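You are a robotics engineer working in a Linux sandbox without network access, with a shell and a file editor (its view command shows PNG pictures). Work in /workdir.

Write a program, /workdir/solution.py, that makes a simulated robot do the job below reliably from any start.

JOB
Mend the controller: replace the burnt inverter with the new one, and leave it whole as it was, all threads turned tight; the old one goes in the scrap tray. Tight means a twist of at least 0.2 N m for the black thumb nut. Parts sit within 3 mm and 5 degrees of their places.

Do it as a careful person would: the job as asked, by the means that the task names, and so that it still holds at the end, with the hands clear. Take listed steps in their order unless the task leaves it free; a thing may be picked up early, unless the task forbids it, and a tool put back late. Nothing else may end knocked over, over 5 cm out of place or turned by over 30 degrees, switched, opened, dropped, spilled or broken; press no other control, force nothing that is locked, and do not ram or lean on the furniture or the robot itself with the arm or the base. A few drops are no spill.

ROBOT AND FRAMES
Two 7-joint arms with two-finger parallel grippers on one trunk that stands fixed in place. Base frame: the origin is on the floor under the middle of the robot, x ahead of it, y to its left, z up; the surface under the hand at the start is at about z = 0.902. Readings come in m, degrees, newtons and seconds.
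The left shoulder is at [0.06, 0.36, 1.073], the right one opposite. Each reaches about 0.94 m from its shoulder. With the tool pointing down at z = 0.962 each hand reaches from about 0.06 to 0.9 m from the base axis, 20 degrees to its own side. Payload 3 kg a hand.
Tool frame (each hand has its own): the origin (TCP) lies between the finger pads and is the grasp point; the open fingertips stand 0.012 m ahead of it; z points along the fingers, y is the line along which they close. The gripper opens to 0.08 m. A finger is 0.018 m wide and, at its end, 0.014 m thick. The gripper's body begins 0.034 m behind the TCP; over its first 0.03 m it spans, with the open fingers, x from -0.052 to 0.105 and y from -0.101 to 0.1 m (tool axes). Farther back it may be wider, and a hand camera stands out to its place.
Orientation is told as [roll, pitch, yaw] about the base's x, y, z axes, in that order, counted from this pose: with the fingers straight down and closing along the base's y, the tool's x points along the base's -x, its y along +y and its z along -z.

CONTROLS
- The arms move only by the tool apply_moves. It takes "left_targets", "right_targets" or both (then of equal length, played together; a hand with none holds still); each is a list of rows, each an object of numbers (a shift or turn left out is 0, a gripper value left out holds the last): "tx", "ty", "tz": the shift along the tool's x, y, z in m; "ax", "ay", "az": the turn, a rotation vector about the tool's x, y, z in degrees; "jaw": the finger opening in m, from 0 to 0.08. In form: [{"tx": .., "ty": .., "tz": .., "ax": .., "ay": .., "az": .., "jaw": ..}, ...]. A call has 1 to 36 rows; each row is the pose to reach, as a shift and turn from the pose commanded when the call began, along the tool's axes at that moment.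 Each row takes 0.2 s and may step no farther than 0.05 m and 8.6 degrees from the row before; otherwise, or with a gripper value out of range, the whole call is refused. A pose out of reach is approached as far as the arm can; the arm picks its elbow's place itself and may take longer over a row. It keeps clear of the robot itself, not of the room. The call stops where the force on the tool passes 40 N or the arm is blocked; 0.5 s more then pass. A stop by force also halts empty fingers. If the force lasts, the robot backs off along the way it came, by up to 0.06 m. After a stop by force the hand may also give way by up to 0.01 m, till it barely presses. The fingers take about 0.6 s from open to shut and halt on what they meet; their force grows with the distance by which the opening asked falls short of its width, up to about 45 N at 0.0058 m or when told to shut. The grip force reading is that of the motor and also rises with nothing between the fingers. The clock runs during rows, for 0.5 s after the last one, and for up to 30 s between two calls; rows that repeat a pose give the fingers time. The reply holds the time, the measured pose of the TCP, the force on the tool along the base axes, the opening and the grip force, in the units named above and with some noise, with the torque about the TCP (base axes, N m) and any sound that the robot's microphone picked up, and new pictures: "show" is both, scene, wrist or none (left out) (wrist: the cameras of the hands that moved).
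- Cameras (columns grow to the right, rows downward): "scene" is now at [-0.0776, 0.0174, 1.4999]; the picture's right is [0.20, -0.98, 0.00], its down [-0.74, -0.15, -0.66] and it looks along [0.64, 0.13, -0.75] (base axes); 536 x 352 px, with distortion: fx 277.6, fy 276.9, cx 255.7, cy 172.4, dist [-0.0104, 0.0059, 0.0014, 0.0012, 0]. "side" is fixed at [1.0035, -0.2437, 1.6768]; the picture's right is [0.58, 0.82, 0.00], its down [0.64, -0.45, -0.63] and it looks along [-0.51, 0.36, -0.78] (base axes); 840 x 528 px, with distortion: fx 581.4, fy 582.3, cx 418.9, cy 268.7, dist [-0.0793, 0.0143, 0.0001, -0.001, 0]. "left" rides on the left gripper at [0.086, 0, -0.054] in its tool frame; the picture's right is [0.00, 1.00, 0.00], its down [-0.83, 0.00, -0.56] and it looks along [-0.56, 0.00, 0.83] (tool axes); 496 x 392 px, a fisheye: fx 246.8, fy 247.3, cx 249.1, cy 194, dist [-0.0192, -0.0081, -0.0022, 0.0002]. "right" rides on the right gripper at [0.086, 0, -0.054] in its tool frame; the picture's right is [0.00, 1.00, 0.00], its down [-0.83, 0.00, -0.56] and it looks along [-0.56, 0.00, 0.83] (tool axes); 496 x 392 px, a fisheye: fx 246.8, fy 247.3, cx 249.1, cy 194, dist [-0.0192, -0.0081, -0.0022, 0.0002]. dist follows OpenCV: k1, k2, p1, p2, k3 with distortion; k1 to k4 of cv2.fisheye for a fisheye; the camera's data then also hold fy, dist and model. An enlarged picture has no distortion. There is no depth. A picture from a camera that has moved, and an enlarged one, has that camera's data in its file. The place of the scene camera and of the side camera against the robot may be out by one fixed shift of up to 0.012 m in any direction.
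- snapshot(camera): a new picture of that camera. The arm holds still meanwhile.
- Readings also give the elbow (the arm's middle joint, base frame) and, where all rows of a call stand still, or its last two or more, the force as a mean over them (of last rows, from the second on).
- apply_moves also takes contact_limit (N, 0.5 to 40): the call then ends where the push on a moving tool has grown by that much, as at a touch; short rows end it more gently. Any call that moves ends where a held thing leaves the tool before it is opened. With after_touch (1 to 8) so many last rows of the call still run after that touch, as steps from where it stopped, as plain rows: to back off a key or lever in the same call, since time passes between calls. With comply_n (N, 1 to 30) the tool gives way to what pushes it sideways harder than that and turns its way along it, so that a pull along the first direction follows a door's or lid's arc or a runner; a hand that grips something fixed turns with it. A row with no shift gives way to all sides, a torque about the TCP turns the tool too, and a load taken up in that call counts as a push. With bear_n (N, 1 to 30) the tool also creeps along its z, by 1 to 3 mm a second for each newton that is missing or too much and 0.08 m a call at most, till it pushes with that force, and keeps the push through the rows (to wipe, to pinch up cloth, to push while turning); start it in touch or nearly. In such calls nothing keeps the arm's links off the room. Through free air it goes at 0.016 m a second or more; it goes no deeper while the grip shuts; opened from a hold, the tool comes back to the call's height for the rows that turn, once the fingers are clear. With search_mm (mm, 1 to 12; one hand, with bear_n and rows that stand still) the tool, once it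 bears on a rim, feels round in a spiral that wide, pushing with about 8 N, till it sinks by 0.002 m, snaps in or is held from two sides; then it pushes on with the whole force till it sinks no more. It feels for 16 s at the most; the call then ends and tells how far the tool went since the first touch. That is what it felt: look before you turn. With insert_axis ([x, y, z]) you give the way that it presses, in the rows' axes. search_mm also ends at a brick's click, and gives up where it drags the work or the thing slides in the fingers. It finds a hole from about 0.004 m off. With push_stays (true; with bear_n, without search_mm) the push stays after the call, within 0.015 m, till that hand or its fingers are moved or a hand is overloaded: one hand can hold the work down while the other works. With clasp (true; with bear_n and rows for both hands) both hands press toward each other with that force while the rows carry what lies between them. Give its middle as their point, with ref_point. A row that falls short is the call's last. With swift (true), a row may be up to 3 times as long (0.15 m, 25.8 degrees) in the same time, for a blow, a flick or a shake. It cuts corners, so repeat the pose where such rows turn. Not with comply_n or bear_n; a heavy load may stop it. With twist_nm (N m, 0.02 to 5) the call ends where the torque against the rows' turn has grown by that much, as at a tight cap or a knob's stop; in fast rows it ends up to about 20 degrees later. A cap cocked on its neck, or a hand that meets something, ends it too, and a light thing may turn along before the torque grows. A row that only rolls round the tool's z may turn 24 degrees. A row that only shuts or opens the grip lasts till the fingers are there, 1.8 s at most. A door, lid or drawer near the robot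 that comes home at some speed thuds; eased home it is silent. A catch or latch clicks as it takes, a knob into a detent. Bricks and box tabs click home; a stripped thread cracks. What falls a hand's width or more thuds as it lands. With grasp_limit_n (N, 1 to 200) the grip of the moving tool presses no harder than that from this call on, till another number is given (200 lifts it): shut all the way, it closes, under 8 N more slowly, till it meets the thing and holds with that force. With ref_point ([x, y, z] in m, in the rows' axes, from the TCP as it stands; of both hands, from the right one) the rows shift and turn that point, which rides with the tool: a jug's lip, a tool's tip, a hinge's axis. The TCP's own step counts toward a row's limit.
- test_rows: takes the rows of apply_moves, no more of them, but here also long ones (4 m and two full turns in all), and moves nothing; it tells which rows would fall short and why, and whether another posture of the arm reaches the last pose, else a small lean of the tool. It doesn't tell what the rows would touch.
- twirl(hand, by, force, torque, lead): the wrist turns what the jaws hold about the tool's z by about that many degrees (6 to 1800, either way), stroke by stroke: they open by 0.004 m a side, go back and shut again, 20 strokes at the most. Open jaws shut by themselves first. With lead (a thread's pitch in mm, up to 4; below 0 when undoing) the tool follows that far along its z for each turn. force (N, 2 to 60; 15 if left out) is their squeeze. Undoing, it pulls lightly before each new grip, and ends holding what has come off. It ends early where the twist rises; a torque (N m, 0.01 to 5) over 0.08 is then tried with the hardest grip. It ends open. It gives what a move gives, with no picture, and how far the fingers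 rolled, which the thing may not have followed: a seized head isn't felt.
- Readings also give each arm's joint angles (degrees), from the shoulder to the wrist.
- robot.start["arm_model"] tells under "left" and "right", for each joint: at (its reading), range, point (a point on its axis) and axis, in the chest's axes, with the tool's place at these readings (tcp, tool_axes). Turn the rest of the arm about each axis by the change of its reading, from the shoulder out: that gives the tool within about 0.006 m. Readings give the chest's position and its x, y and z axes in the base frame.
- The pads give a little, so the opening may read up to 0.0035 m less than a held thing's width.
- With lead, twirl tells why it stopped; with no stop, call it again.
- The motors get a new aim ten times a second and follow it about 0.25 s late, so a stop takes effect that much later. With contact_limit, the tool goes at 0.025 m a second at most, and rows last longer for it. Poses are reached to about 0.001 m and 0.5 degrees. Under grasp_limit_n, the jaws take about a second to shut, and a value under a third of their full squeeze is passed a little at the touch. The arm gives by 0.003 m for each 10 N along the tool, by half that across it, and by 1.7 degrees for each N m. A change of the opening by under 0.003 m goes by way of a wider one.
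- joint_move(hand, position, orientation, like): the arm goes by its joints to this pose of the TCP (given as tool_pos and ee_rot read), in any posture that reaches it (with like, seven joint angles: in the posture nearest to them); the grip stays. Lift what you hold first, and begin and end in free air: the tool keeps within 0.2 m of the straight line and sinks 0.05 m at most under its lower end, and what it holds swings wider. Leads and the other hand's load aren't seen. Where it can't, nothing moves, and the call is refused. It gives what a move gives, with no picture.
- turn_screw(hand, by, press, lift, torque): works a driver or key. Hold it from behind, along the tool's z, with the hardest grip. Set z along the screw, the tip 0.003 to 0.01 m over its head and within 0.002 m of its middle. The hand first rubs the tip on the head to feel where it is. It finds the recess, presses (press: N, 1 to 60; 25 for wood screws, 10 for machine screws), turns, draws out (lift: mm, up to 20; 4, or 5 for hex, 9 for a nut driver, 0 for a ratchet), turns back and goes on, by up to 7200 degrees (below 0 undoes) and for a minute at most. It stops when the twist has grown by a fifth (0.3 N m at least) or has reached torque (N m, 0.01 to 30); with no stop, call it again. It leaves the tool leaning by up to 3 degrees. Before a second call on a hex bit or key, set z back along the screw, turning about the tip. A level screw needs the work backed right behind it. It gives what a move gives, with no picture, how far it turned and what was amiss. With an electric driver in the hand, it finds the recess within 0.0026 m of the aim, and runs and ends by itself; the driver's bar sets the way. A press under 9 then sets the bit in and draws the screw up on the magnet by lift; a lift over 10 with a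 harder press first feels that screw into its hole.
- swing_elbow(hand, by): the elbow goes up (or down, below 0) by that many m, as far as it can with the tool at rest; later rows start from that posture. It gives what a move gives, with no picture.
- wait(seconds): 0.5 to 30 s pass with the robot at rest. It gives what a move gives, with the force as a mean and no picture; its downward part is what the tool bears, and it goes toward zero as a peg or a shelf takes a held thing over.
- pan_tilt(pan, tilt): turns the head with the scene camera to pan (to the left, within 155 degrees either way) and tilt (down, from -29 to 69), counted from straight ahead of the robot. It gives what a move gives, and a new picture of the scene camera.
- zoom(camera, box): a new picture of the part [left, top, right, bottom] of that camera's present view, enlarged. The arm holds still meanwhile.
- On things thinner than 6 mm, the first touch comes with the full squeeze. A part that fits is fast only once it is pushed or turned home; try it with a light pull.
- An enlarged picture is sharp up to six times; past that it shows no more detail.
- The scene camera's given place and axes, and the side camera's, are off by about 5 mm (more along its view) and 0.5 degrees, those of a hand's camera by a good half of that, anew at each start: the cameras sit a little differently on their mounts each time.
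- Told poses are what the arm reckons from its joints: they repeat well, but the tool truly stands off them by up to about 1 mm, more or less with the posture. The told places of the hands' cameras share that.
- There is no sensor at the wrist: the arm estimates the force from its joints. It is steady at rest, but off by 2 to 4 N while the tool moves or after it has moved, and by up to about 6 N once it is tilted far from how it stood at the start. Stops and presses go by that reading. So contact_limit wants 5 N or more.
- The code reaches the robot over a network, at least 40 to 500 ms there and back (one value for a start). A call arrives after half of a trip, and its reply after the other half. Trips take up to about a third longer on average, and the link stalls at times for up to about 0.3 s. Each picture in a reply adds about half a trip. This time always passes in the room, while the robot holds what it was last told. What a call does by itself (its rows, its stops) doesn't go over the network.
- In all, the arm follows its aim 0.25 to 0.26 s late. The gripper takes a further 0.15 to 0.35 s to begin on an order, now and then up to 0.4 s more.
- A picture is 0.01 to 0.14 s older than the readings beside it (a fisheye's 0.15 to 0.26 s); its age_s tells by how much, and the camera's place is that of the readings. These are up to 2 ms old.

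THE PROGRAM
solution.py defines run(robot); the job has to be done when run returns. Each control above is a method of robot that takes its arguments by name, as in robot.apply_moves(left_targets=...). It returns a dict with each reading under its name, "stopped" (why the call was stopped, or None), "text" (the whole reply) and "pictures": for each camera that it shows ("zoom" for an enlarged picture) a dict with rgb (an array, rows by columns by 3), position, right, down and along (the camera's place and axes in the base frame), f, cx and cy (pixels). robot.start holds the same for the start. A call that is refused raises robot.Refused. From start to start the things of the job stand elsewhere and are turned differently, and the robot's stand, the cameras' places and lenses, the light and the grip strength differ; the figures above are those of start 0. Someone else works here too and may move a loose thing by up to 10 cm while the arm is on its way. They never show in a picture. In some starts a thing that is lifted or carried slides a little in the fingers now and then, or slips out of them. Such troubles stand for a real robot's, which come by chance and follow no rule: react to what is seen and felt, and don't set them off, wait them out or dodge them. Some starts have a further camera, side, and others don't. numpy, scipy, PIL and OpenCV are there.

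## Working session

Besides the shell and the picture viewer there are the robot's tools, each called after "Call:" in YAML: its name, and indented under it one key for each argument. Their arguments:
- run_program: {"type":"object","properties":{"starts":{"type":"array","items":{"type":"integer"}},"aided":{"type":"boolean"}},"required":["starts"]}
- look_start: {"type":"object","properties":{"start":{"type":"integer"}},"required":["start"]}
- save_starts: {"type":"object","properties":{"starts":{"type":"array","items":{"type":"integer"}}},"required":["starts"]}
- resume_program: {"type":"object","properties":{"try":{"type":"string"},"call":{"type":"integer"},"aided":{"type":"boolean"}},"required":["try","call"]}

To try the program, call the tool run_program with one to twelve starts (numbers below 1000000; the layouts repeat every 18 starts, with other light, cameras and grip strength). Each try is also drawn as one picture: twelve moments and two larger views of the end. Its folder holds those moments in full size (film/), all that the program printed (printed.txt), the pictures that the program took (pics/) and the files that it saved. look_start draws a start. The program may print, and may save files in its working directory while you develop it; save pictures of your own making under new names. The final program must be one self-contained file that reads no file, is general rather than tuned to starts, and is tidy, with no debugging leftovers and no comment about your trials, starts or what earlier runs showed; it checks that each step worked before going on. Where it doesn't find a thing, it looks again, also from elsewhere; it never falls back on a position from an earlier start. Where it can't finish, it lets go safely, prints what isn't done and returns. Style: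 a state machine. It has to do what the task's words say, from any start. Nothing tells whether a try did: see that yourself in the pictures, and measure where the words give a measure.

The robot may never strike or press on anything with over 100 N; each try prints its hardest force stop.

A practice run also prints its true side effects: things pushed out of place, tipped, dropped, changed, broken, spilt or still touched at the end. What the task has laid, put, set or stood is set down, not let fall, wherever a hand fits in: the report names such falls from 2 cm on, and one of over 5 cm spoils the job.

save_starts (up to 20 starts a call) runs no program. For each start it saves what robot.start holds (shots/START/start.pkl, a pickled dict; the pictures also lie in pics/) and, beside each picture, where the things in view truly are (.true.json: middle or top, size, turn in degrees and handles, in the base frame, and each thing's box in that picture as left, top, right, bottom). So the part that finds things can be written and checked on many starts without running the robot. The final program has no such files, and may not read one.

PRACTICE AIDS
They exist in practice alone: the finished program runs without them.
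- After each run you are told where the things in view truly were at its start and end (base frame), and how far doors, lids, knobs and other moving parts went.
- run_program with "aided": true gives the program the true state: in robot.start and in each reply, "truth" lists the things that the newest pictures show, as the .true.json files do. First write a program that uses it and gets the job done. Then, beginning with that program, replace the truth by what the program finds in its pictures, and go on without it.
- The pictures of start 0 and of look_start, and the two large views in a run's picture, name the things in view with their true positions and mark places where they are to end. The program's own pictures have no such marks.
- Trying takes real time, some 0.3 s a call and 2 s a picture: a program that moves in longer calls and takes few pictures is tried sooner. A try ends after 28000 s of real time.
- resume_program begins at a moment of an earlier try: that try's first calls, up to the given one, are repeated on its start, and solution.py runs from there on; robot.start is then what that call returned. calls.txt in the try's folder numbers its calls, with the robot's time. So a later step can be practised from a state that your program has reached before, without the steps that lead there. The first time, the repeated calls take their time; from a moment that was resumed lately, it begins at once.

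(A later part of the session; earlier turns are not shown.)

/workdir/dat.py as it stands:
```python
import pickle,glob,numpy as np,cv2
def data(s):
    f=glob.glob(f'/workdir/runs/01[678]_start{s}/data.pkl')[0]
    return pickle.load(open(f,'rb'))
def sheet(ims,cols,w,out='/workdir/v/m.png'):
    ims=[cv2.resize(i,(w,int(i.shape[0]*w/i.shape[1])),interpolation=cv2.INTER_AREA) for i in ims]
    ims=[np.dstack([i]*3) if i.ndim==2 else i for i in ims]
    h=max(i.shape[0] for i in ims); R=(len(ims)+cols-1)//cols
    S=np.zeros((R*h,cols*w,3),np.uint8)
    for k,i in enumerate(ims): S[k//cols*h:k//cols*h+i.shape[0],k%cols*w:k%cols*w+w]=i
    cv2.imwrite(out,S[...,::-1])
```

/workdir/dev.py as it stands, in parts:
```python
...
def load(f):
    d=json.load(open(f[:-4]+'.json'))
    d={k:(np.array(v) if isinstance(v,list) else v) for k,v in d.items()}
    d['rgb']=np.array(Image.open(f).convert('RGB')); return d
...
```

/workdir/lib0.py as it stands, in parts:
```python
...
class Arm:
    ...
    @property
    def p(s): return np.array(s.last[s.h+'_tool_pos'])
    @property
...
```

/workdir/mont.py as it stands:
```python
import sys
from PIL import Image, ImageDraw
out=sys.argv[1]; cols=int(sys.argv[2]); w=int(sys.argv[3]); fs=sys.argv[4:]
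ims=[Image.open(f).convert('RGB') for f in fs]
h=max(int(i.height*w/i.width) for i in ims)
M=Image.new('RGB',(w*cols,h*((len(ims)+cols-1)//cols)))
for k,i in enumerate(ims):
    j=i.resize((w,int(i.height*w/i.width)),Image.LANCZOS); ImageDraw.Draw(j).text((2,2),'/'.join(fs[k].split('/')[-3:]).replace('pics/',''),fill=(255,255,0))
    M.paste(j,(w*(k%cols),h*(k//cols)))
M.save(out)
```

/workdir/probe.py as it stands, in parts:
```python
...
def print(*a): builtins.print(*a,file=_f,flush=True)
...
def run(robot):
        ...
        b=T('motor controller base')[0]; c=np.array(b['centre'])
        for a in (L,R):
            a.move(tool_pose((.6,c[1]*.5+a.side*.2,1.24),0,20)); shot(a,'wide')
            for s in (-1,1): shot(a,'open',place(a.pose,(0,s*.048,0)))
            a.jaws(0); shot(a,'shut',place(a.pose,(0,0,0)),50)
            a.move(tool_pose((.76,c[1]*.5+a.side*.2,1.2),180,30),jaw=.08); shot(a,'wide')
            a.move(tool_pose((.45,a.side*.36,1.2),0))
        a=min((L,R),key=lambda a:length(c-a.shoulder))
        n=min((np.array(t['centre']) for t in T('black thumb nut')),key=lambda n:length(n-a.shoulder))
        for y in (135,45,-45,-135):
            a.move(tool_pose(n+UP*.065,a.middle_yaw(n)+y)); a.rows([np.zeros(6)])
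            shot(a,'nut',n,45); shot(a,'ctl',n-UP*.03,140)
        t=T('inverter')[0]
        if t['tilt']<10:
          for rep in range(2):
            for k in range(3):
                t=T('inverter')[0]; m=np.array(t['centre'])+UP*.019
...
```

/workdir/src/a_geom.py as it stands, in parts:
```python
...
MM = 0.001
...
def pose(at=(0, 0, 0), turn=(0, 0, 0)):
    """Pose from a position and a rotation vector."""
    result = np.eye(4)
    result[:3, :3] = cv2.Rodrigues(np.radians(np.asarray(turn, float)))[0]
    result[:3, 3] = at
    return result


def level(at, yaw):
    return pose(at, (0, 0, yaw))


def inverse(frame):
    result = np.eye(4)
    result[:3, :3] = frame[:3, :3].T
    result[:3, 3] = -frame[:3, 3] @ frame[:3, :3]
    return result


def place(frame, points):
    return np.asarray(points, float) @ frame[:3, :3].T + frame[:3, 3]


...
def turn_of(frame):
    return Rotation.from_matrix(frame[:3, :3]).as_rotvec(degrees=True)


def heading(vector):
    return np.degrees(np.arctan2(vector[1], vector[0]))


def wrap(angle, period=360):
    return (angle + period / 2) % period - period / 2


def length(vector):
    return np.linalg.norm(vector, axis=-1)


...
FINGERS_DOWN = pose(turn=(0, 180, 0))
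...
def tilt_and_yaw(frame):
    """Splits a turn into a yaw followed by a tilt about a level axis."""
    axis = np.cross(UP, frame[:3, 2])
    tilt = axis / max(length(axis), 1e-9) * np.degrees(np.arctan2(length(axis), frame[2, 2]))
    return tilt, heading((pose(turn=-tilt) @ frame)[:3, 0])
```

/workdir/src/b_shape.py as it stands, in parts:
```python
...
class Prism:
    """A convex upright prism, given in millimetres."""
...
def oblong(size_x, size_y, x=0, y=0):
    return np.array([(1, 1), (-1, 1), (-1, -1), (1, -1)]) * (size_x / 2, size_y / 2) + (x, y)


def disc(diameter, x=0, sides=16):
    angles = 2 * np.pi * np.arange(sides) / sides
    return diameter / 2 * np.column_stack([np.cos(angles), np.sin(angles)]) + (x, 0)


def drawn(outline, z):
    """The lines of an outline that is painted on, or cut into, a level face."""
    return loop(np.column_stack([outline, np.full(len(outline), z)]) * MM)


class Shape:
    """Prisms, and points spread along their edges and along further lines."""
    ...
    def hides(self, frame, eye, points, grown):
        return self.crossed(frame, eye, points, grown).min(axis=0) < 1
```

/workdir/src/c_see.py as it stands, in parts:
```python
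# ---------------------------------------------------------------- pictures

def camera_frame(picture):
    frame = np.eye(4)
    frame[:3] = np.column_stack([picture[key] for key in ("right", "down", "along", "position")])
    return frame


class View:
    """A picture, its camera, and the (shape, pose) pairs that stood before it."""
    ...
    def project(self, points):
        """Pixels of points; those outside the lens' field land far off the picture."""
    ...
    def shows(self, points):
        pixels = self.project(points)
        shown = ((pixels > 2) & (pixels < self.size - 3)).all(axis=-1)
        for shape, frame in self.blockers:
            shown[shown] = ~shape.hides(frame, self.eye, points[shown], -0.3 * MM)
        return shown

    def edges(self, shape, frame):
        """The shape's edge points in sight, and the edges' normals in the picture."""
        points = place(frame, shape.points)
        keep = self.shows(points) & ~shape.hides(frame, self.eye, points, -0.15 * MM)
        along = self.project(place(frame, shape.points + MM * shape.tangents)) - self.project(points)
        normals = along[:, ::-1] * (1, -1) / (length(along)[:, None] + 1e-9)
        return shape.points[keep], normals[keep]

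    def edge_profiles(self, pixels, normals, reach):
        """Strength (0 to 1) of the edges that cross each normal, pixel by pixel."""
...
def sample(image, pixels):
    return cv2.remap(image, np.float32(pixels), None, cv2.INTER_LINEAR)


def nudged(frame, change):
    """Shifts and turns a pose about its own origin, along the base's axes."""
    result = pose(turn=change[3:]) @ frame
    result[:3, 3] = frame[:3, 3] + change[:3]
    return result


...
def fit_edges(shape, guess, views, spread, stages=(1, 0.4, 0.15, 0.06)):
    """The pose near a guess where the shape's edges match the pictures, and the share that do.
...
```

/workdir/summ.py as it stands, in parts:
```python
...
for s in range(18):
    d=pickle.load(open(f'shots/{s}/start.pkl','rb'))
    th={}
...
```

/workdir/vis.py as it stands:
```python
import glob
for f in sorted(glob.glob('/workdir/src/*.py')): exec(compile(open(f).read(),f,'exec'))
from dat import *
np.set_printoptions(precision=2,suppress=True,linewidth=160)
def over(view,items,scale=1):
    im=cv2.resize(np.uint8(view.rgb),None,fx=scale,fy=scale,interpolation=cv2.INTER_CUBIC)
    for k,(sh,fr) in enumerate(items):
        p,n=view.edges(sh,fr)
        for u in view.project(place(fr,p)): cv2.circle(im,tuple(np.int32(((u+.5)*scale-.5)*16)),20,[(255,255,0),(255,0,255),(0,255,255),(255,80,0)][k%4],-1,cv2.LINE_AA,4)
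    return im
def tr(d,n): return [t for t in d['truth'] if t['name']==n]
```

View /workdir/v/m.png

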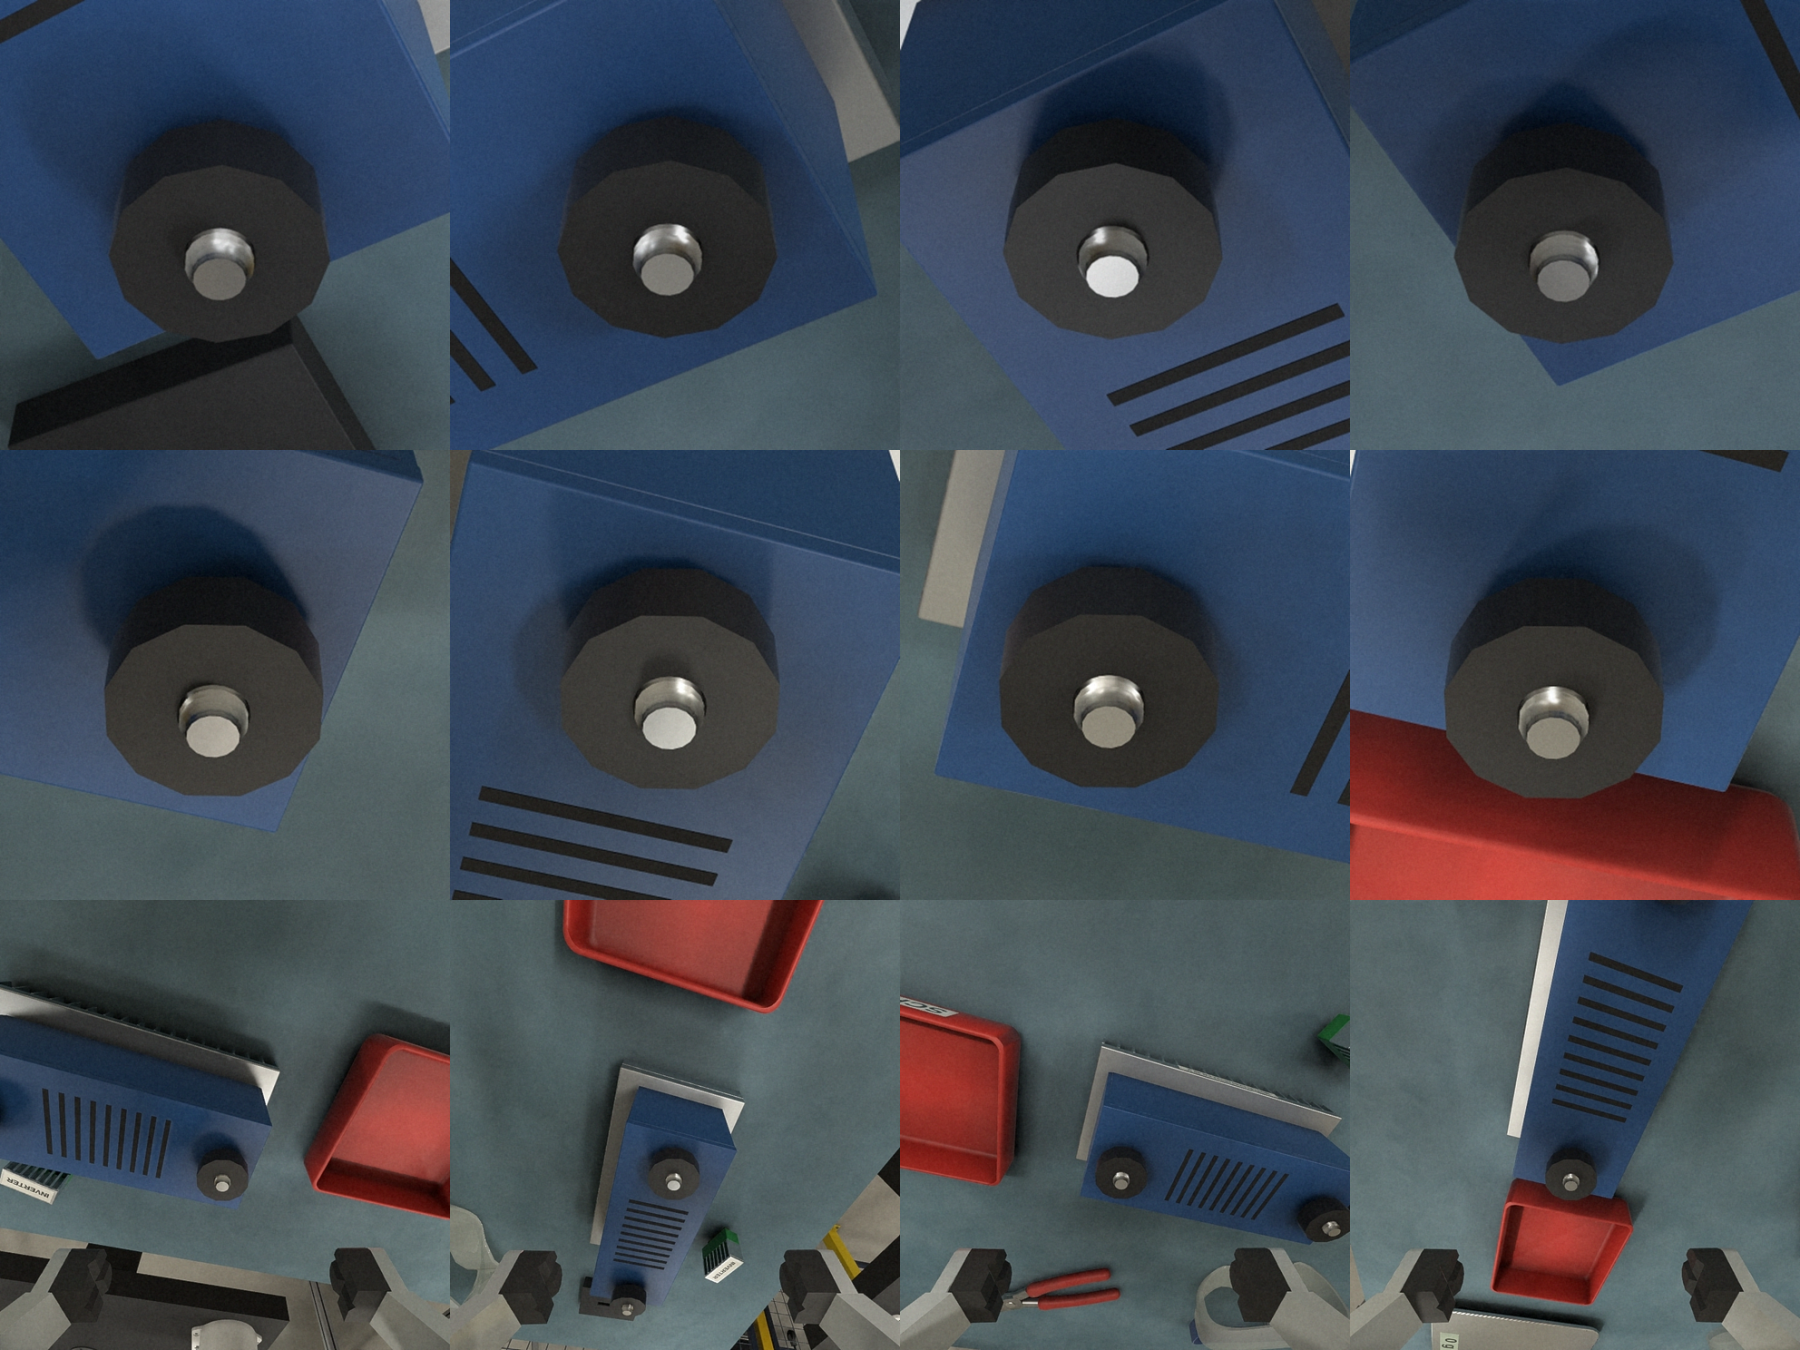

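```bash
cd /workdir && cat > cal0.py <<'E'
from vis import *
import time
FL=np.array([[(9,8.2,-6),(9,8.2,8)],[(9,13,-6),(9,13,8)],[(9,1,9),(9,12,9)],[(9,7,-6),(-9,7,-6)],[(-9,1,-6),(-9,6,-6)]],float)
def fshape(FL,w): return Shape([Prism(oblong(1,1),-200,-199,edges=False)],[(l*MM+(0,w/2,0))*(1,s,1) for l in FL for s in (1,-1)],1)
MOUNT=np.eye(4); MOUNT[:3]=np.column_stack([(0,1,0),(-.8271,0,-.5621),(-.5621,0,.8271),(.086,0,-.0543)])
def fcal(D,arm,FL):
    ds=[d for d in D if d['tag']=='open' and d['arm']==arm]
    vs=[View(d['pic'],MOUNT) for d in ds]
    sh=fshape(FL,.08)
    E,m=fit_edges(sh,np.eye(4),vs,(2.5,2.5,2.5,.3,.3,.3))
    return inverse(E),m,vs,sh
def view(d,E):
    f=camera_frame(d['pic']); return View(d['pic'],f@inverse(MOUNT)@E@MOUNT)
if __name__=='__main__':
    A=np.array([inverse(d['tool'])@camera_frame(d['pic']) for s in range(13) for d in data(s)]); print(A.mean(0)*1000,A.std(0)*1000)
    ims=[];Es=[]
    for s in range(13):
        D=data(s)
        for arm in('left','right'):
            t=time.time();E,m,vs,sh=fcal(D,arm,FL); print(s,arm,E[:3,3]*1000,turn_of(E),round(m,2),round(time.time()-t,2)); Es.append(E[:3,3]*1000)
    print(np.mean(Es,0),np.std(Es,0))
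    D=data(9); ds=[d for d in D if d['tag'] in('nut','ctl')]; E,m,vs,sh=fcal(D,ds[0]['arm'],FL)
    ims=[over(v,[(sh,inverse(E))]) for v in vs[:1]]
    vs=[view(d,E) for d in ds]; t=tr(ds[0],'blue controller cover')[0]
    C=Shape([Prism(oblong(154,58),-27,27)])
    F,m=fit_edges(C,level(t['centre'],t['yaw']),vs,(2,2,2,0,0,1)); print(F[:3,3]*1000,heading(F[:,0]),t,m)
    x,y=np.meshgrid(np.arange(-50,90,.1),np.arange(50,-50,-.1))
    for v in vs[1:2]:
        im=np.uint8(np.clip(1.5*sample(v.rgb,v.project(place(F,np.dstack([x,y,0*x+27])*MM))),0,255))
        for t in range(-50,90,10): cv2.line(im,((t+50)*10,0),((t+50)*10,1000),(255,255,0),1); cv2.putText(im,str(t),((t+50)*10,20),0,.7,(255,0,0),2)
        for t in range(-50,50,10): cv2.line(im,(0,(50-t)*10),(1400,(50-t)*10),(255,255,0),1)
        ims.append(im)
    sheet(ims,2,800)
E
python cal0.py
```

```text
[[   0.22 -827.14 -561.99   86.29]
 [1000.01    0.27   -0.01   -0.07]
 [   0.16 -562.    827.14  -54.56]
 [   0.      0.      0.   1000.  ]] [[1.12 1.01 1.49 0.56]
 [0.03 1.1  1.12 0.5 ]
 [1.1  1.5  1.01 0.53]
 [0.   0.   0.   0.  ]]
0 left [-2.13 -2.98 -0.56] [-0.03 -0.08  0.13] 0.75 0.05
0 right [-3.51  0.3   1.25] [-0.47  0.11 -0.1 ] 0.77 0.05
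1 left [-2.3  -3.67  3.63] [ 0.08 -0.33  0.19] 0.75 0.04
1 right [-1.75 -1.31  3.7 ] [ 0.01 -0.16 -0.04] 0.74 0.04
2 left [-2.6   2.54 -0.38] [0.1  0.11 0.13] 0.8 0.04
2 right [-2.73 -2.07  2.89] [ 0.12  0.07 -0.26] 0.76 0.04
3 left [-1.94  1.33 -0.16] [ 0.18 -0.1   0.32] 0.75 0.04
3 right [ 2.47 -0.28 -0.73] [ 0.02 -0.05  0.05] 0.78 0.04
4 left [-3.65 -0.92  0.71] [ 0.37 -0.06  0.15] 0.73 0.04
4 right [ 0.22 -0.47 -0.53] [0.02 0.16 0.07] 0.77 0.04
5 left [ 3.56 -0.55 -1.05] [-0.23  0.19  0.07] 0.75 0.04
5 right [-1.64 -1.65  2.9 ] [-0.01  0.02  0.07] 0.74 0.04
6 left [ 3.   -3.93  1.97] [ 0.19 -0.12 -0.09] 0.73 0.04
6 right [-0.7   0.74 -2.08] [ 0.2  -0.21 -0.28] 0.78 0.04
7 left [ 1.72  2.13 -2.9 ] [-0.08 -0.2  -0.05] 0.76 0.04
7 right [-2.83  0.72  0.23] [-0.02 -0.2  -0.12] 0.76 0.04
8 left [-2.55 -2.1   2.05] [-0.08  0.09 -0.09] 0.72 0.04
8 right [-3.23  1.38  0.19] [-0.1   0.11 -0.14] 0.78 0.04
9 left [-6.87 -0.36  2.73] [ 0.35 -0.16  0.03] 0.77 0.04
9 right [-2.33  1.62  2.86] [-0.12  0.07  0.12] 0.73 0.04
10 left [0.74 0.42 0.6 ] [-0.16 -0.18  0.07] 0.72 0.04
10 right [ 1.54 -0.49 -2.23] [ 0.11 -0.12  0.19] 0.76 0.04
11 left [-3.73  0.07  4.87] [ 0.22 -0.26  0.35] 0.77 0.04
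11 right [1.08 1.1  1.46] [-0.24 -0.04  0.19] 0.77 0.04
12 left [-2.24 -2.49  2.87] [0.1  0.01 0.08] 0.71 0.05
12 right [-5.09  0.92 -0.31] [ 0.11 -0.01 -0.03] 0.73 0.04
[-1.44 -0.38  0.92] [2.5  1.71 1.98]
[ 740.91 -114.08  952.17] -91.07515618973682 {'name': 'blue controller cover', 'centre': [0.741, -0.114, 0.953], 'size': [0.154, 0.058, 0.054], 'yaw': -91.0, 'tilt': 0, 'foot_top_z': [0.926, 0.98]} 0.4534357172010647
```

View /workdir/v/m.png

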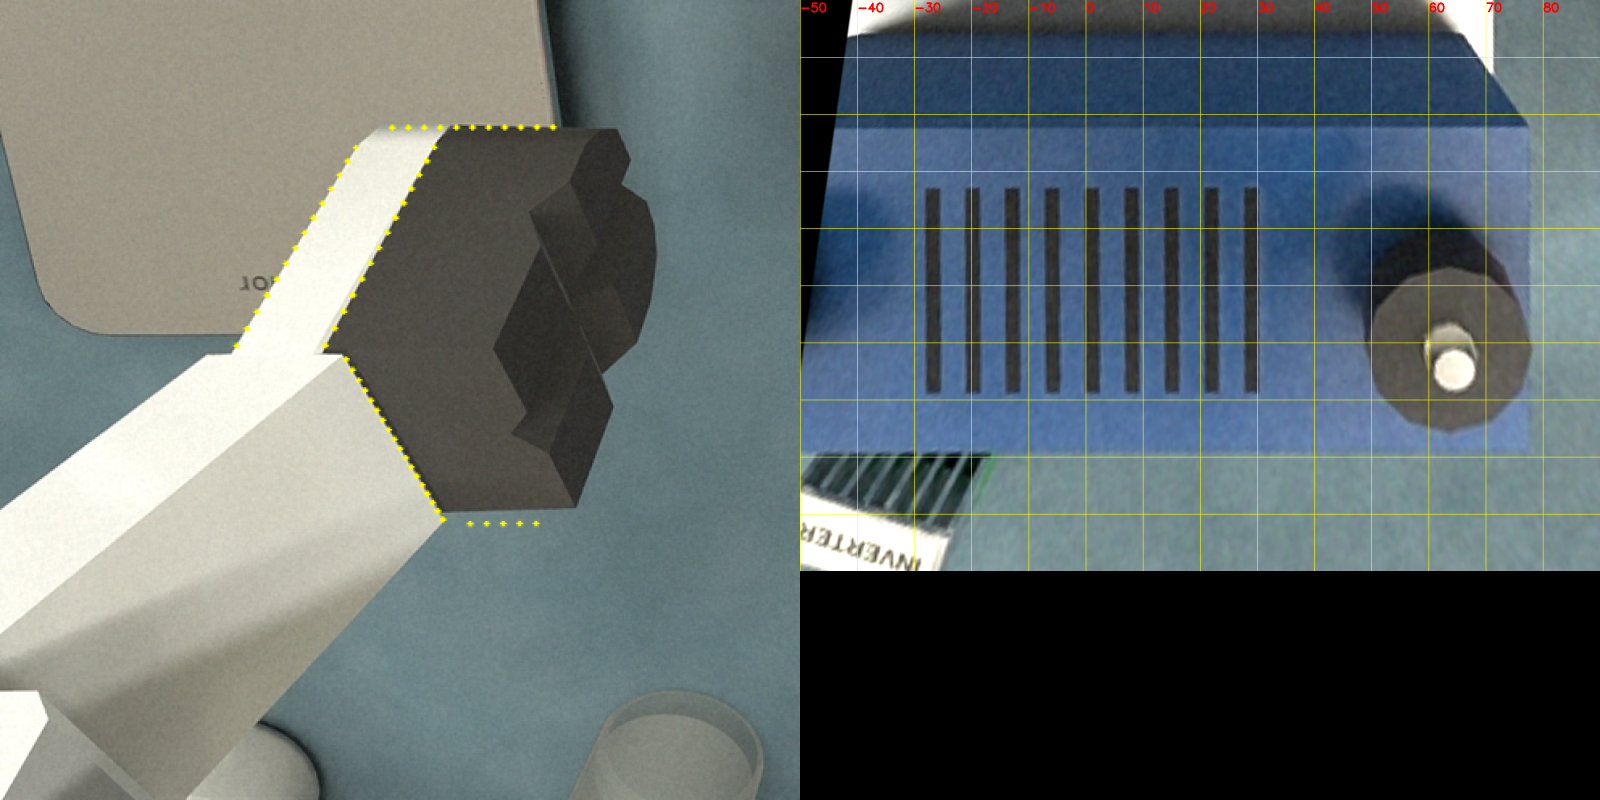

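```bash
cd /workdir && cat > cal1.py <<'E'
from cal0 import *
import cal0
A=np.array([inverse(d['tool'])@camera_frame(d['pic']) for s in range(13) for d in data(s) if d['tag']=='shut']); print(A.mean(0)[:3]*1000,A.std(0)[:3]*1000)
B=[]
for s in range(18):
    S=pickle.load(open(f'shots/{s}/start.pkl','rb'))
    for n in('left','right'):
        t=pose(S[n+'_tool_pos'],Rotation.from_euler('xyz',S[n+'_ee_rot'],degrees=True).as_rotvec(degrees=True))@FINGERS_DOWN
        B.append(inverse(t)@camera_frame(S['pictures'][n]))
B=np.array(B); print(B.mean(0)[:3]*1000,B.std(0)[:3]*1000)
def corr(v,sh,fr,reach):
    P=place(fr,sh.points); keep=v.shows(P)&~sh.hides(fr,v.eye,P,-.15*MM)
    p,n=v.edges(sh,fr); u=v.project(place(fr,p)); pk=v.edge_profiles(u,n,reach)
    o=np.arange(-reach,reach+1); pk=pk*np.exp(-.5*(o/reach*1.2)**2); k=pk.argmax(1); w=pk.max(1); g=w>.25
    return np.nonzero(keep)[0][g],(u+o[k][:,None]*n)[g],n[g]
COV=Shape([Prism(oblong(154,58),-27,27,edges=False)],sum([drawn(oblong(2.4,36,x),27.2) for x in range(-28,29,7)],[]))
NUT=Shape([Prism(disc(26,sides=12),-7,7,edges=False),Prism(disc(6),7,11,edges=False)],drawn(disc(26,sides=12),7)+drawn(disc(6),11),1)
out={}
for s in range(13):
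    D=data(s); ds=[d for d in D if d['tag'] in('nut','ctl')]; arm=ds[0]['arm']; E,m,_,_=fcal(D,arm,FL)
    vs=[view(d,E) for d in ds]; t=tr(ds[1],'blue controller cover')[0]
    F,m=fit_edges(COV,level(t['centre'],t['yaw']),vs,(1,1,1,0,0,.5))
    n=min((np.array(t['centre']) for t in tr(ds[1],'black thumb nut')),key=lambda n:length(n-ds[0]['tool'][:3,3]))
    N,m2=max((fit_edges(NUT,level(n,t['yaw']+k),vs,(1,1,1,0,0,8)) for k in (0,15)),key=lambda r:r[1])
    C=[]
    for i,(d,v) in enumerate(zip(ds,vs)):
        for sh,fr in((COV,F),(NUT,N)):
            if sh is COV and d['tag']=='nut': continue
            f2,_=fit_edges(sh,fr,[v],(.7,.7,.7,.2,.2,.3)); C.append((i,sh,fr,corr(v,sh,f2,4)))
    def res(x):
        E2=pose(x[:3]*MM,x[3:6]); r=[x[:3]/3,x[3:6]/.3,x[14:26]/.3,[x[8]+F[2,3]*1000-953,x[12]+N[2,3]*1000-987],[(x[8]+F[2,3]*1000+34-x[12]-N[2,3]*1000)*10],x[26:]/.08]
        for i,sh,fr,(k,u,n) in C:
            v=vs[i]; v.frame=nudged(camera_frame(ds[i]['pic'])@inverse(MOUNT)@E2@MOUNT,np.r_[x[14+i//2*3:17+i//2*3]*MM,x[26+i//2*3:29+i//2*3]])
            q=x[6:10] if sh is COV else x[10:14]
            r.append(((v.project(place(nudged(fr,np.r_[q[:3]*MM,0,0,q[3]]),sh.points[k]))-u)*n).sum(1)/2)
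        return np.concatenate(r)
    x=np.zeros(38); x[:3]=E[:3,3]*1000
    R=optimize.least_squares(res,x,loss='soft_l1'); x=R.x
    print(s,arm,'E',x[:6],'-finger',x[:3]-E[:3,3]*1000,'z',round(x[12]+N[2,3]*1000-987,2),'kin',x[14:26].std().round(2),'rms',(2*R.fun[33:].std()).round(2),'nutyaw',round(wrap(heading(N[:,0])+x[13]-heading(F[:,0]),30),1),'nut in cover',place(inverse(nudged(F,np.r_[x[6:9]*MM,0,0,x[9]])),N[:3,3]+x[10:13]*MM)*1000)
    out[s]=(arm,pose(x[:3]*MM,x[3:6]))
pickle.dump(out,open('v/E.pkl','wb'))
E
python cal1.py
```

```text
[[   0.21 -826.85 -562.42   86.52]
 [1000.01    0.48   -0.33   -0.1 ]
 [   0.54 -562.41  826.85  -54.28]] [[0.7  0.53 0.76 0.49]
 [0.01 0.94 0.67 0.43]
 [0.93 0.77 0.53 0.47]]
[[   0.05 -826.97 -562.22   86.3 ]
 [1000.      0.24   -0.25   -0.01]
 [   0.34 -562.22  826.98  -54.36]] [[1.06 0.47 0.68 0.51]
 [0.   1.12 0.73 0.45]
 [0.82 0.68 0.47 0.47]]
0 left E [-0.77 -3.18 -0.71 -0.24 -0.37  0.  ] -finger [ 1.36 -0.2  -0.16] z 0.03 kin 0.09 rms 0.44 nutyaw 0.4 nut in cover [-59.84  -0.02  34.14]
1 left E [-1.49 -3.69  2.39 -0.07  0.41 -0.01] -finger [ 0.81 -0.01 -1.23] z 1.17 kin 0.59 rms 1.14 nutyaw 0.1 nut in cover [61.1   0.04 35.87]
2 left E [-1.44  2.71 -0.2   0.04 -0.02 -0.  ] -finger [1.16 0.18 0.18] z 0.02 kin 0.22 rms 0.47 nutyaw 0.8 nut in cover [-59.76  -0.    34.06]
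3 left E [-0.79  1.21  0.18 -0.03  0.29  0.  ] -finger [ 1.14 -0.12  0.34] z 0.07 kin 0.07 rms 0.58 nutyaw 1.5 nut in cover [-59.8   -0.11  34.11]
4 right E [ 1.42 -0.58 -2.11 -0.07 -0.04 -0.  ] -finger [ 1.2  -0.11 -1.57] z -0.03 kin 0.06 rms 0.48 nutyaw 0.0 nut in cover [59.74 -0.07 34.14]
5 left E [ 5.04 -0.72 -1.19 -0.3   0.04  0.  ] -finger [ 1.48 -0.17 -0.14] z 0.01 kin 0.06 rms 0.46 nutyaw 0.1 nut in cover [-59.83   0.07  34.14]
6 left E [ 4.43 -4.12  1.9   0.15 -0.11  0.  ] -finger [ 1.42 -0.19 -0.07] z 0.12 kin 0.13 rms 0.58 nutyaw -0.3 nut in cover [-59.85   0.01  34.07]
7 left E [ 3.18  2.22 -3.08 -0.06  0.16  0.  ] -finger [ 1.47  0.08 -0.18] z -0.04 kin 0.07 rms 0.5 nutyaw -0.3 nut in cover [-59.86  -0.03  34.16]
8 left E [-1.32 -2.18  2.28 -0.14 -0.02 -0.  ] -finger [ 1.23 -0.08  0.23] z 0.14 kin 0.07 rms 0.63 nutyaw -0.3 nut in cover [-59.76   0.04  34.08]
9 right E [-1.09  1.62  1.6  -0.06 -0.19 -0.  ] -finger [ 1.24 -0.   -1.27] z 0.14 kin 0.07 rms 0.41 nutyaw 0.2 nut in cover [59.82  0.19 34.13]
10 left E [ 2.18  0.27  0.35 -0.33 -0.06 -0.  ] -finger [ 1.45 -0.15 -0.25] z 0.03 kin 0.13 rms 0.47 nutyaw -0.3 nut in cover [-59.81   0.08  34.04]
11 right E [ 2.48  0.97  0.86 -0.32 -0.27 -0.  ] -finger [ 1.39 -0.13 -0.6 ] z 0.07 kin 0.11 rms 0.53 nutyaw -0.2 nut in cover [59.77 -0.09 34.05]
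12 left E [-0.87 -2.67  3.24 -0.07 -0.09 -0.  ] -finger [ 1.37 -0.18  0.37] z 0.27 kin 0.13 rms 0.46 nutyaw -0.1 nut in cover [-59.88   0.02  34.28]
```

```bash
cd /workdir && python - <<'E'
from cal0 import *
for s in (1,5):
  for d in data(s)[:20:1]:
    if d['tag'] in('open','ctl'): continue
    t=camera_frame(d['pic'])@inverse(MOUNT)
    print(d['tag'],t[:3,3]*1000,d['tool'][:3,3]*1000, *tilt_and_yaw(t@FINGERS_DOWN))
E
grep -m6 -i wait runs/015_start0/log.txt | cut -c1-200; head -c 1500 runs/015_start0/log.txt
```

```text
wide [ 598.75  201.31 1240.77] [ 598.9  201.7 1240.6] [ 0.24 19.99 -0.  ] -0.1804788830647998
shut [ 599.21  199.83 1240.73] [ 599.6  200.5 1240.1] [ 0.27 20.02 -0.  ] -0.1975625854997024
wide [ 760.41  200.07 1200.75] [ 760.1  200.9 1199.6] [ -0.32 -29.9    0.  ] 179.94073188314934
wide [ 599.77 -200.05 1240.4 ] [ 599.9 -199.9 1240.8] [ 0.03 19.69 -0.  ] -0.055376693446501986
shut [ 599.72 -200.2  1239.79] [ 599.9 -199.6 1240.3] [ 0.05 19.88 -0.  ] -0.038167476103680695
wide [ 760.51 -200.23 1199.81] [ 759.9 -199.7 1200.1] [  0.15 -30.09   0.  ] 179.61586015420028
nut [ 636.36  -48.88 1052.33] [ 636.5  -47.9 1051.8] [ 0.11 -0.12  0.  ] 54.496020460864955
nut [ 638.14  -48.32 1053.15] [ 638.5  -47.5 1052.5] [ 0.25  0.02 -0.  ] -35.10485286005034
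nut [ 638.08  -49.   1052.19] [ 638.3  -48.3 1051.7] [-0.03  0.06  0.  ] -125.4387178027957
nut [ 637.71  -49.23 1052.6 ] [ 637.6  -48.4 1051.9] [-0.05  0.12  0.  ] 144.68524808341039
inv [740.17 139.91 991.9 ] [740.5 140.1 991.4] [-0.02 -0.13  0.  ] -100.07852850308213
wide [740.14 139.8  991.92] [740.5 140.1 991.4] [-0.04 -0.12  0.  ] -100.0932233093713
wide [ 599.75  254.68 1239.76] [ 600.1  254.7 1241.1] [-0.27 20.28  0.  ] 0.13314247356314296
shut [ 599.1   255.08 1240.39] [ 600.1  254.9 1239.8] [-0.3  20.24  0.  ] 0.1631456204604122
wide [ 759.42  255.24 1200.  ] [ 760.1  254.9 1199.2] [  0.27 -29.97   0.  ] -179.78922383788304
wide [ 598.71 -145.85 1239.66] [ 600.3 -145.4 1238.8] [-0.26 20.09  0.  ] -0.15695435942770422
shut [ 598.64 -145.73 1239.99] [ 599.8 -145.5 1240.3] [-0.25 20.07  0.  ] -0.1575540934550001
wide [ 759.26 -145.69 1199.24] [ 760.  -144.9 1199.9] [ -0.22 -29.67   0.  ] 179.87744238972377
nut [ 582.39  146.24 1052.02] [ 583.2  146.  1051.8] [-0.25  0.41  0.  ] 67.88763340904919
nut [ 581.92  146.35 1052.69] [ 582.8  146.  1052.1] [-0.07  0.18  0.  ] -22.26721739140871
nut [ 582.71  146.69 1052.99] [ 583.1  146.2 1052.2] [ 0.08 -0.16  0.  ] -112.08650023502248
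nut [ 582.58  146.11 1052.11] [ 583.1  145.9 1051.4] [-0.31  0.13  0.  ] 157.57423900971884
inv [730.42 315.18 992.87] [731.3 314.7 992.4] [-0.1  -0.07  0.  ] -65.28711907995894
wide [730.43 315.28 992.99] [731.3 314.7 992.4] [-0.11 -0.07  0.  ] -65.27727336250246
free 59.9 [-0.5, -1.5, 0.3] 0.03 -0.02 0.0357 [('motor', -98.0), ('black', 75.0)]  []
back 89.7 [-1.7, 1.4, 0.9] 0.01 -0.05 0.024 [('motor', -97.0), ('black', 106.0)]  []
press 89.8 [-4.9, 2.6, 14.3] -0.08 -0.05 0.0235 [('motor', -97.0), ('black', 111.0)]  []
0.1 65.4 [-0.6, 0.3, 0.5] -0.16 -0.06 0.0235 [('motor', -97.0), ('black', 87.0)] stopped in row 10 (left hand): the torque grew by the amount asked; the commanded pose is now the me []
0.2 55.4 [-1.9, 0.1, 1.5] -0.13 -0.07 0.0235 [('motor', -97.0), ('black', 77.0)] stopped in row 4 (left hand): the torque grew by the amount asked; the commanded pose is now the mea []
0.25 49.2 [-2.0, -0.4, 1.9] -0.15 0.01 0.0235 [('motor', -97.0), ('black', 71.0)] stopped in row 3 (left hand): the torque grew by the amount asked; the commanded pose is now the mea []
0.3 42.2 [0.1, -0.2, 0.9] -0.39 0.12 0.0235 [('motor', -97.0), ('black', 65.0)] stopped in row 4 (left hand): the torque grew by the amount asked; the commanded pose is now the mea []
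0.4 40.1 [-3.2, 0.5, 2.1] -0.27 -0.24 0.0235 [('motor', -97.0), ('black', 63.0)] stopped in row 3 (left hand): the torque grew by the amount asked; the commanded pose is now the mea []
0.5 34.1 [0.2, -0.1, 0.0] -0.01 -0.2 0.0235 [('motor', -97.0), ('black', 57.0)] stopped in row 3 (left hand): the torque grew by the amount asked; the commanded pose is now the mea []
0.7 -10.9 [-1.3, -5.4, -0.1] -0.07 0.12 0.0235 [('motor', -131.0), ('black', 14.0)]  []
1.0 -56.0 [-1.1, 2.3, -0.4] -0.04 -0.08 0.0
```

```bash
cd /workdir
cat > cal2.py <<'E'
from cal0 import *
def corr(v,sh,fr,reach):
    P=place(fr,sh.points); keep=v.shows(P)&~sh.hides(fr,v.eye,P,-.15*MM)
    p,n=v.edges(sh,fr); u=v.project(place(fr,p)); pk=v.edge_profiles(u,n,reach)
    o=np.arange(-reach,reach+1); pk=pk*np.exp(-.5*(o/reach*1.2)**2); k=pk.argmax(1); w=pk.max(1); g=w>.25
    return np.nonzero(keep)[0][g],(u+o[k][:,None]*n)[g],n[g]
MV=pickle.load(open('v/E.pkl','rb'))
FL=np.array([[(10.3,8.2,-6),(10.3,8.2,7)],[(10.3,13,-6),(10.3,13,7)],[(10.3,1,8.5),(10.3,7,8.5)],[(10.3,8.5,8.5),(10.3,12.5,8.5)],[(10,7,-6.5),(-7,7,-6.5)],[(-6.5,1,-6.5),(-6.5,6,-6.5)]],float)
cnt=[round(length(b-a)) for a,b in FL]
li=np.concatenate([[i]*c*2 for i,c in enumerate(cnt)]); fr_=np.concatenate([np.tile((np.arange(c)+.5)/c,2) for c in cnt]); sg=np.concatenate([[1]*c+[-1]*c for c in cnt])
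C=[];X=[];key=[]
for s in range(13):
    D=data(s)
    for arm in('left','right'):
        E,m,vs,sh=fcal(D,arm,FL); C.append([(v,corr(v,sh,inverse(E),7)) for v in vs]); X.append(np.r_[E[:3,3]*1000,turn_of(E)]); key.append((s,arm))
        for v in vs: v.rgb=v.slopes=None
def res(x):
    L=FL+x[:36].reshape(6,2,3); P=((L[li,0]*(1-fr_[:,None])+L[li,1]*fr_[:,None])+(0,40,0))*MM; P[:,1]*=sg
    r=[x[:36]/1.]
    for c,e,(s,arm) in zip(C,x[36:].reshape(-1,6),key):
        F=inverse(pose(e[:3]*MM,e[3:])); r+=[e[:3]/2.2,e[3:]/.2]
        if MV[s][0]==arm and s!=1:
            M=MV[s][1]; q=(0,0,.06); r.append((place(inverse(F),q)-place(M,q))*1000/[.1,.1,.7])
        for v,(k,u,n) in c: r.append(((v.project(place(F,P[k]))-u)*n).sum(1)/1.5)
    return np.concatenate(r)
R=optimize.least_squares(res,np.r_[np.zeros(36),np.ravel(X)],loss='soft_l1',max_nfev=15)
L=(FL+R.x[:36].reshape(6,2,3)).round(1); print(L.tolist(),R.fun.std()); print(R.x[36:].reshape(-1,6).mean(0),R.x[36:].reshape(-1,6).std(0))
for s in range(13):
    arm,M=MV[s]; E,m,_,_=fcal(data(s),arm,L); print(s,arm,round(m,2),(place(E,(0,0,.06))-place(M,(0,0,.06)))*1000,turn_of(E),turn_of(M))
E
python cal2.py
```

```text
[[[10.5, 8.1, -6.2], [10.4, 8.1, 7.0]], [[10.6, 12.8, -6.0], [10.6, 12.7, 7.2]], [[9.6, 1.0, 9.1], [9.9, 7.0, 9.0]], [[9.9, 8.5, 9.0], [9.8, 12.5, 9.0]], [[9.9, 6.7, -6.7], [-7.2, 6.6, -6.8]], [[-6.3, 1.0, -6.4], [-6.3, 6.0, -6.5]]] 0.38656199371226513
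[-0.19 -0.39  0.56  0.   -0.    0.02] [2.49 1.69 1.97 0.14 0.13 0.16]
0 left 0.8 [ 0.3   0.06 -0.22] [-0.25 -0.03 -0.11] [-0.24 -0.37  0.  ]
1 left 0.81 [-0.2  -0.14  0.82] [ 0.07 -0.24  0.18] [-0.07  0.41 -0.01]
2 left 0.83 [ 0.09 -0.22 -0.63] [-0.06 -0.12 -0.08] [ 0.04 -0.02 -0.  ]
3 left 0.84 [-0.12 -0.12 -0.71] [0.16 0.06 0.3 ] [-0.03  0.29  0.  ]
4 right 0.83 [-0.1   0.12  1.17] [-0.26 -0.22 -0.37] [-0.07 -0.04 -0.  ]
5 left 0.82 [-0.35  0.01 -0.19] [-0.02 -0.04  0.33] [-0.3   0.04  0.  ]
6 left 0.74 [-0.28  0.24 -0.34] [ 0.08 -0.19 -0.22] [ 0.15 -0.11  0.  ]
7 left 0.9 [-0.35 -0.13 -0.17] [0.16 0.05 0.29] [-0.06  0.16  0.  ]
8 left 0.83 [ 0.17 -0.06 -0.68] [0.17 0.   0.19] [-0.14 -0.02 -0.  ]
9 right 0.79 [0.28 0.05 0.88] [-0.13  0.04  0.02] [-0.06 -0.19 -0.  ]
10 left 0.86 [ 0.16  0.   -0.18] [-0.26  0.23 -0.09] [-0.33 -0.06 -0.  ]
11 right 0.85 [-0.03  0.01  0.24] [-0.2  -0.16  0.21] [-0.32 -0.27 -0.  ]
12 left 0.84 [ 0.1   0.07 -0.76] [0.05 0.08 0.03] [-0.07 -0.09 -0.  ]
```

```bash
cd /workdir && python mont.py v/m.png 4 450 runs/006_start0/pics/0{72,80,82,84,96,98}*.png runs/006_start0/pics/100*.png runs/012_start0/pics/1{53,55}*.png runs/013_start0/pics/{195,207,213}*.png; cat dev.py
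```

```text
import json,numpy as np,cv2
from PIL import Image
def load(f):
    d=json.load(open(f[:-4]+'.json'))
    d={k:(np.array(v) if isinstance(v,list) else v) for k,v in d.items()}
    d['rgb']=np.array(Image.open(f).convert('RGB')); return d
def save(f,a): Image.fromarray(np.clip(a,0,255).astype(np.uint8)).save(f)
```

View /workdir/v/m.png

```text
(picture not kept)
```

```bash
cd /workdir && cat > cal3.py <<'E'
from cal0 import *
from dev import load
FL=np.array([[[10.5, 8.1, -6.2], [10.4, 8.1, 7.0]], [[10.6, 12.8, -6.0], [10.6, 12.7, 7.2]], [[9.8, 1.0, 9.0], [9.8, 12.5, 9.0]], [[9.9, 6.7, -6.7], [-7.2, 6.6, -6.8]], [[-6.3, 1.0, -6.4], [-6.3, 6.0, -6.5]]])
MV=pickle.load(open('v/E.pkl','rb'))
def old(f): return view({'pic':load('runs/'+f+'_zoom.png')},MV[0][1])
def rect(v,F,ax,ra,rb,c,px=12,step=5,gain=1.3):
    a,b=np.meshgrid(np.arange(*ra,1/px),np.arange(rb[1],rb[0],-1/px)); P={'z':[a,b,0*a+c],'x':[0*a+c,a,b],'y':[a,0*a+c,b]}[ax]
    im=np.uint8(np.clip(gain*sample(v.rgb,v.project(place(F,np.dstack(P)*MM))),0,255))
    for t in range(ra[0],ra[1],step): cv2.line(im,((t-ra[0])*px,0),((t-ra[0])*px,3000),(255,255,0),1); cv2.putText(im,str(t),((t-ra[0])*px,14),0,.5,(255,0,0),2)
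    for t in range(rb[0],rb[1],step): cv2.line(im,(0,(rb[1]-t)*px),(3000,(rb[1]-t)*px),(255,255,0),1); cv2.putText(im,str(t),(0,(rb[1]-t)*px),0,.5,(255,0,0),2)
    return im
if __name__=='__main__':
    vs=[old('006_start0/'+k) for k in('096','098','100')]
    B=Shape([Prism(oblong(170,84),20,24,edges=False)],drawn(oblong(170,84),24)+(drawn(disc(6,60),96)+drawn(disc(6,-60),96))*4)
    F,m=fit_edges(B,level((.6,.05,.902),-98),vs,(2,2,.3,0,0,2)); print(F[:3,3]*1000,heading(F[:,0]),m)
    ims=[rect(vs[1],F,'z',(-55,55),(-30,30),25.6,8),rect(vs[1],F,'z',(-55,55),(-30,30),68,8)]
    vs=[old('012_start0/'+k) for k in('153','155')]
    for z in np.arange(31,37,.5):
        S=Shape([Prism(oblong(100,46),24,25.6,edges=False),Prism(oblong(16,40,20),25,z,edges=False)],drawn(oblong(100,46),25.6)+drawn(oblong(16,40,20),z)*2)
        F2,m=fit_edges(S,F,vs,(2,2,.5,0,0,2)); print(z,F2[:3,3]*1000,round(heading(F2[:,0]),2),round(m,2))
    ims+=[rect(v,F2,'z',(0,55),(-25,25),33.6,16,gain=2) for v in vs]
    sheet(ims,2,880)
E
python cal3.py
```

```text
Traceback (most recent call last):
  File "/workdir/cal3.py", line 13, in <module>
    vs=[old('006_start0/'+k) for k in('096','098','100')]
        ~~~^^^^^^^^^^^^^^^^^
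  File "/workdir/cal3.py", line 5, in old
    def old(f): return view({'pic':load('runs/'+f+'_zoom.png')},MV[0][1])
                                   ~~~~^^^^^^^^^^^^^^^^^^^^^^^
  File "/workdir/dev.py", line 4, in load
    d=json.load(open(f[:-4]+'.json'))
                ~~~~^^^^^^^^^^^^^^^^
FileNotFoundError: [Errno 2] No such file or directory: 'runs/006_start0/096_zoom.json'
```

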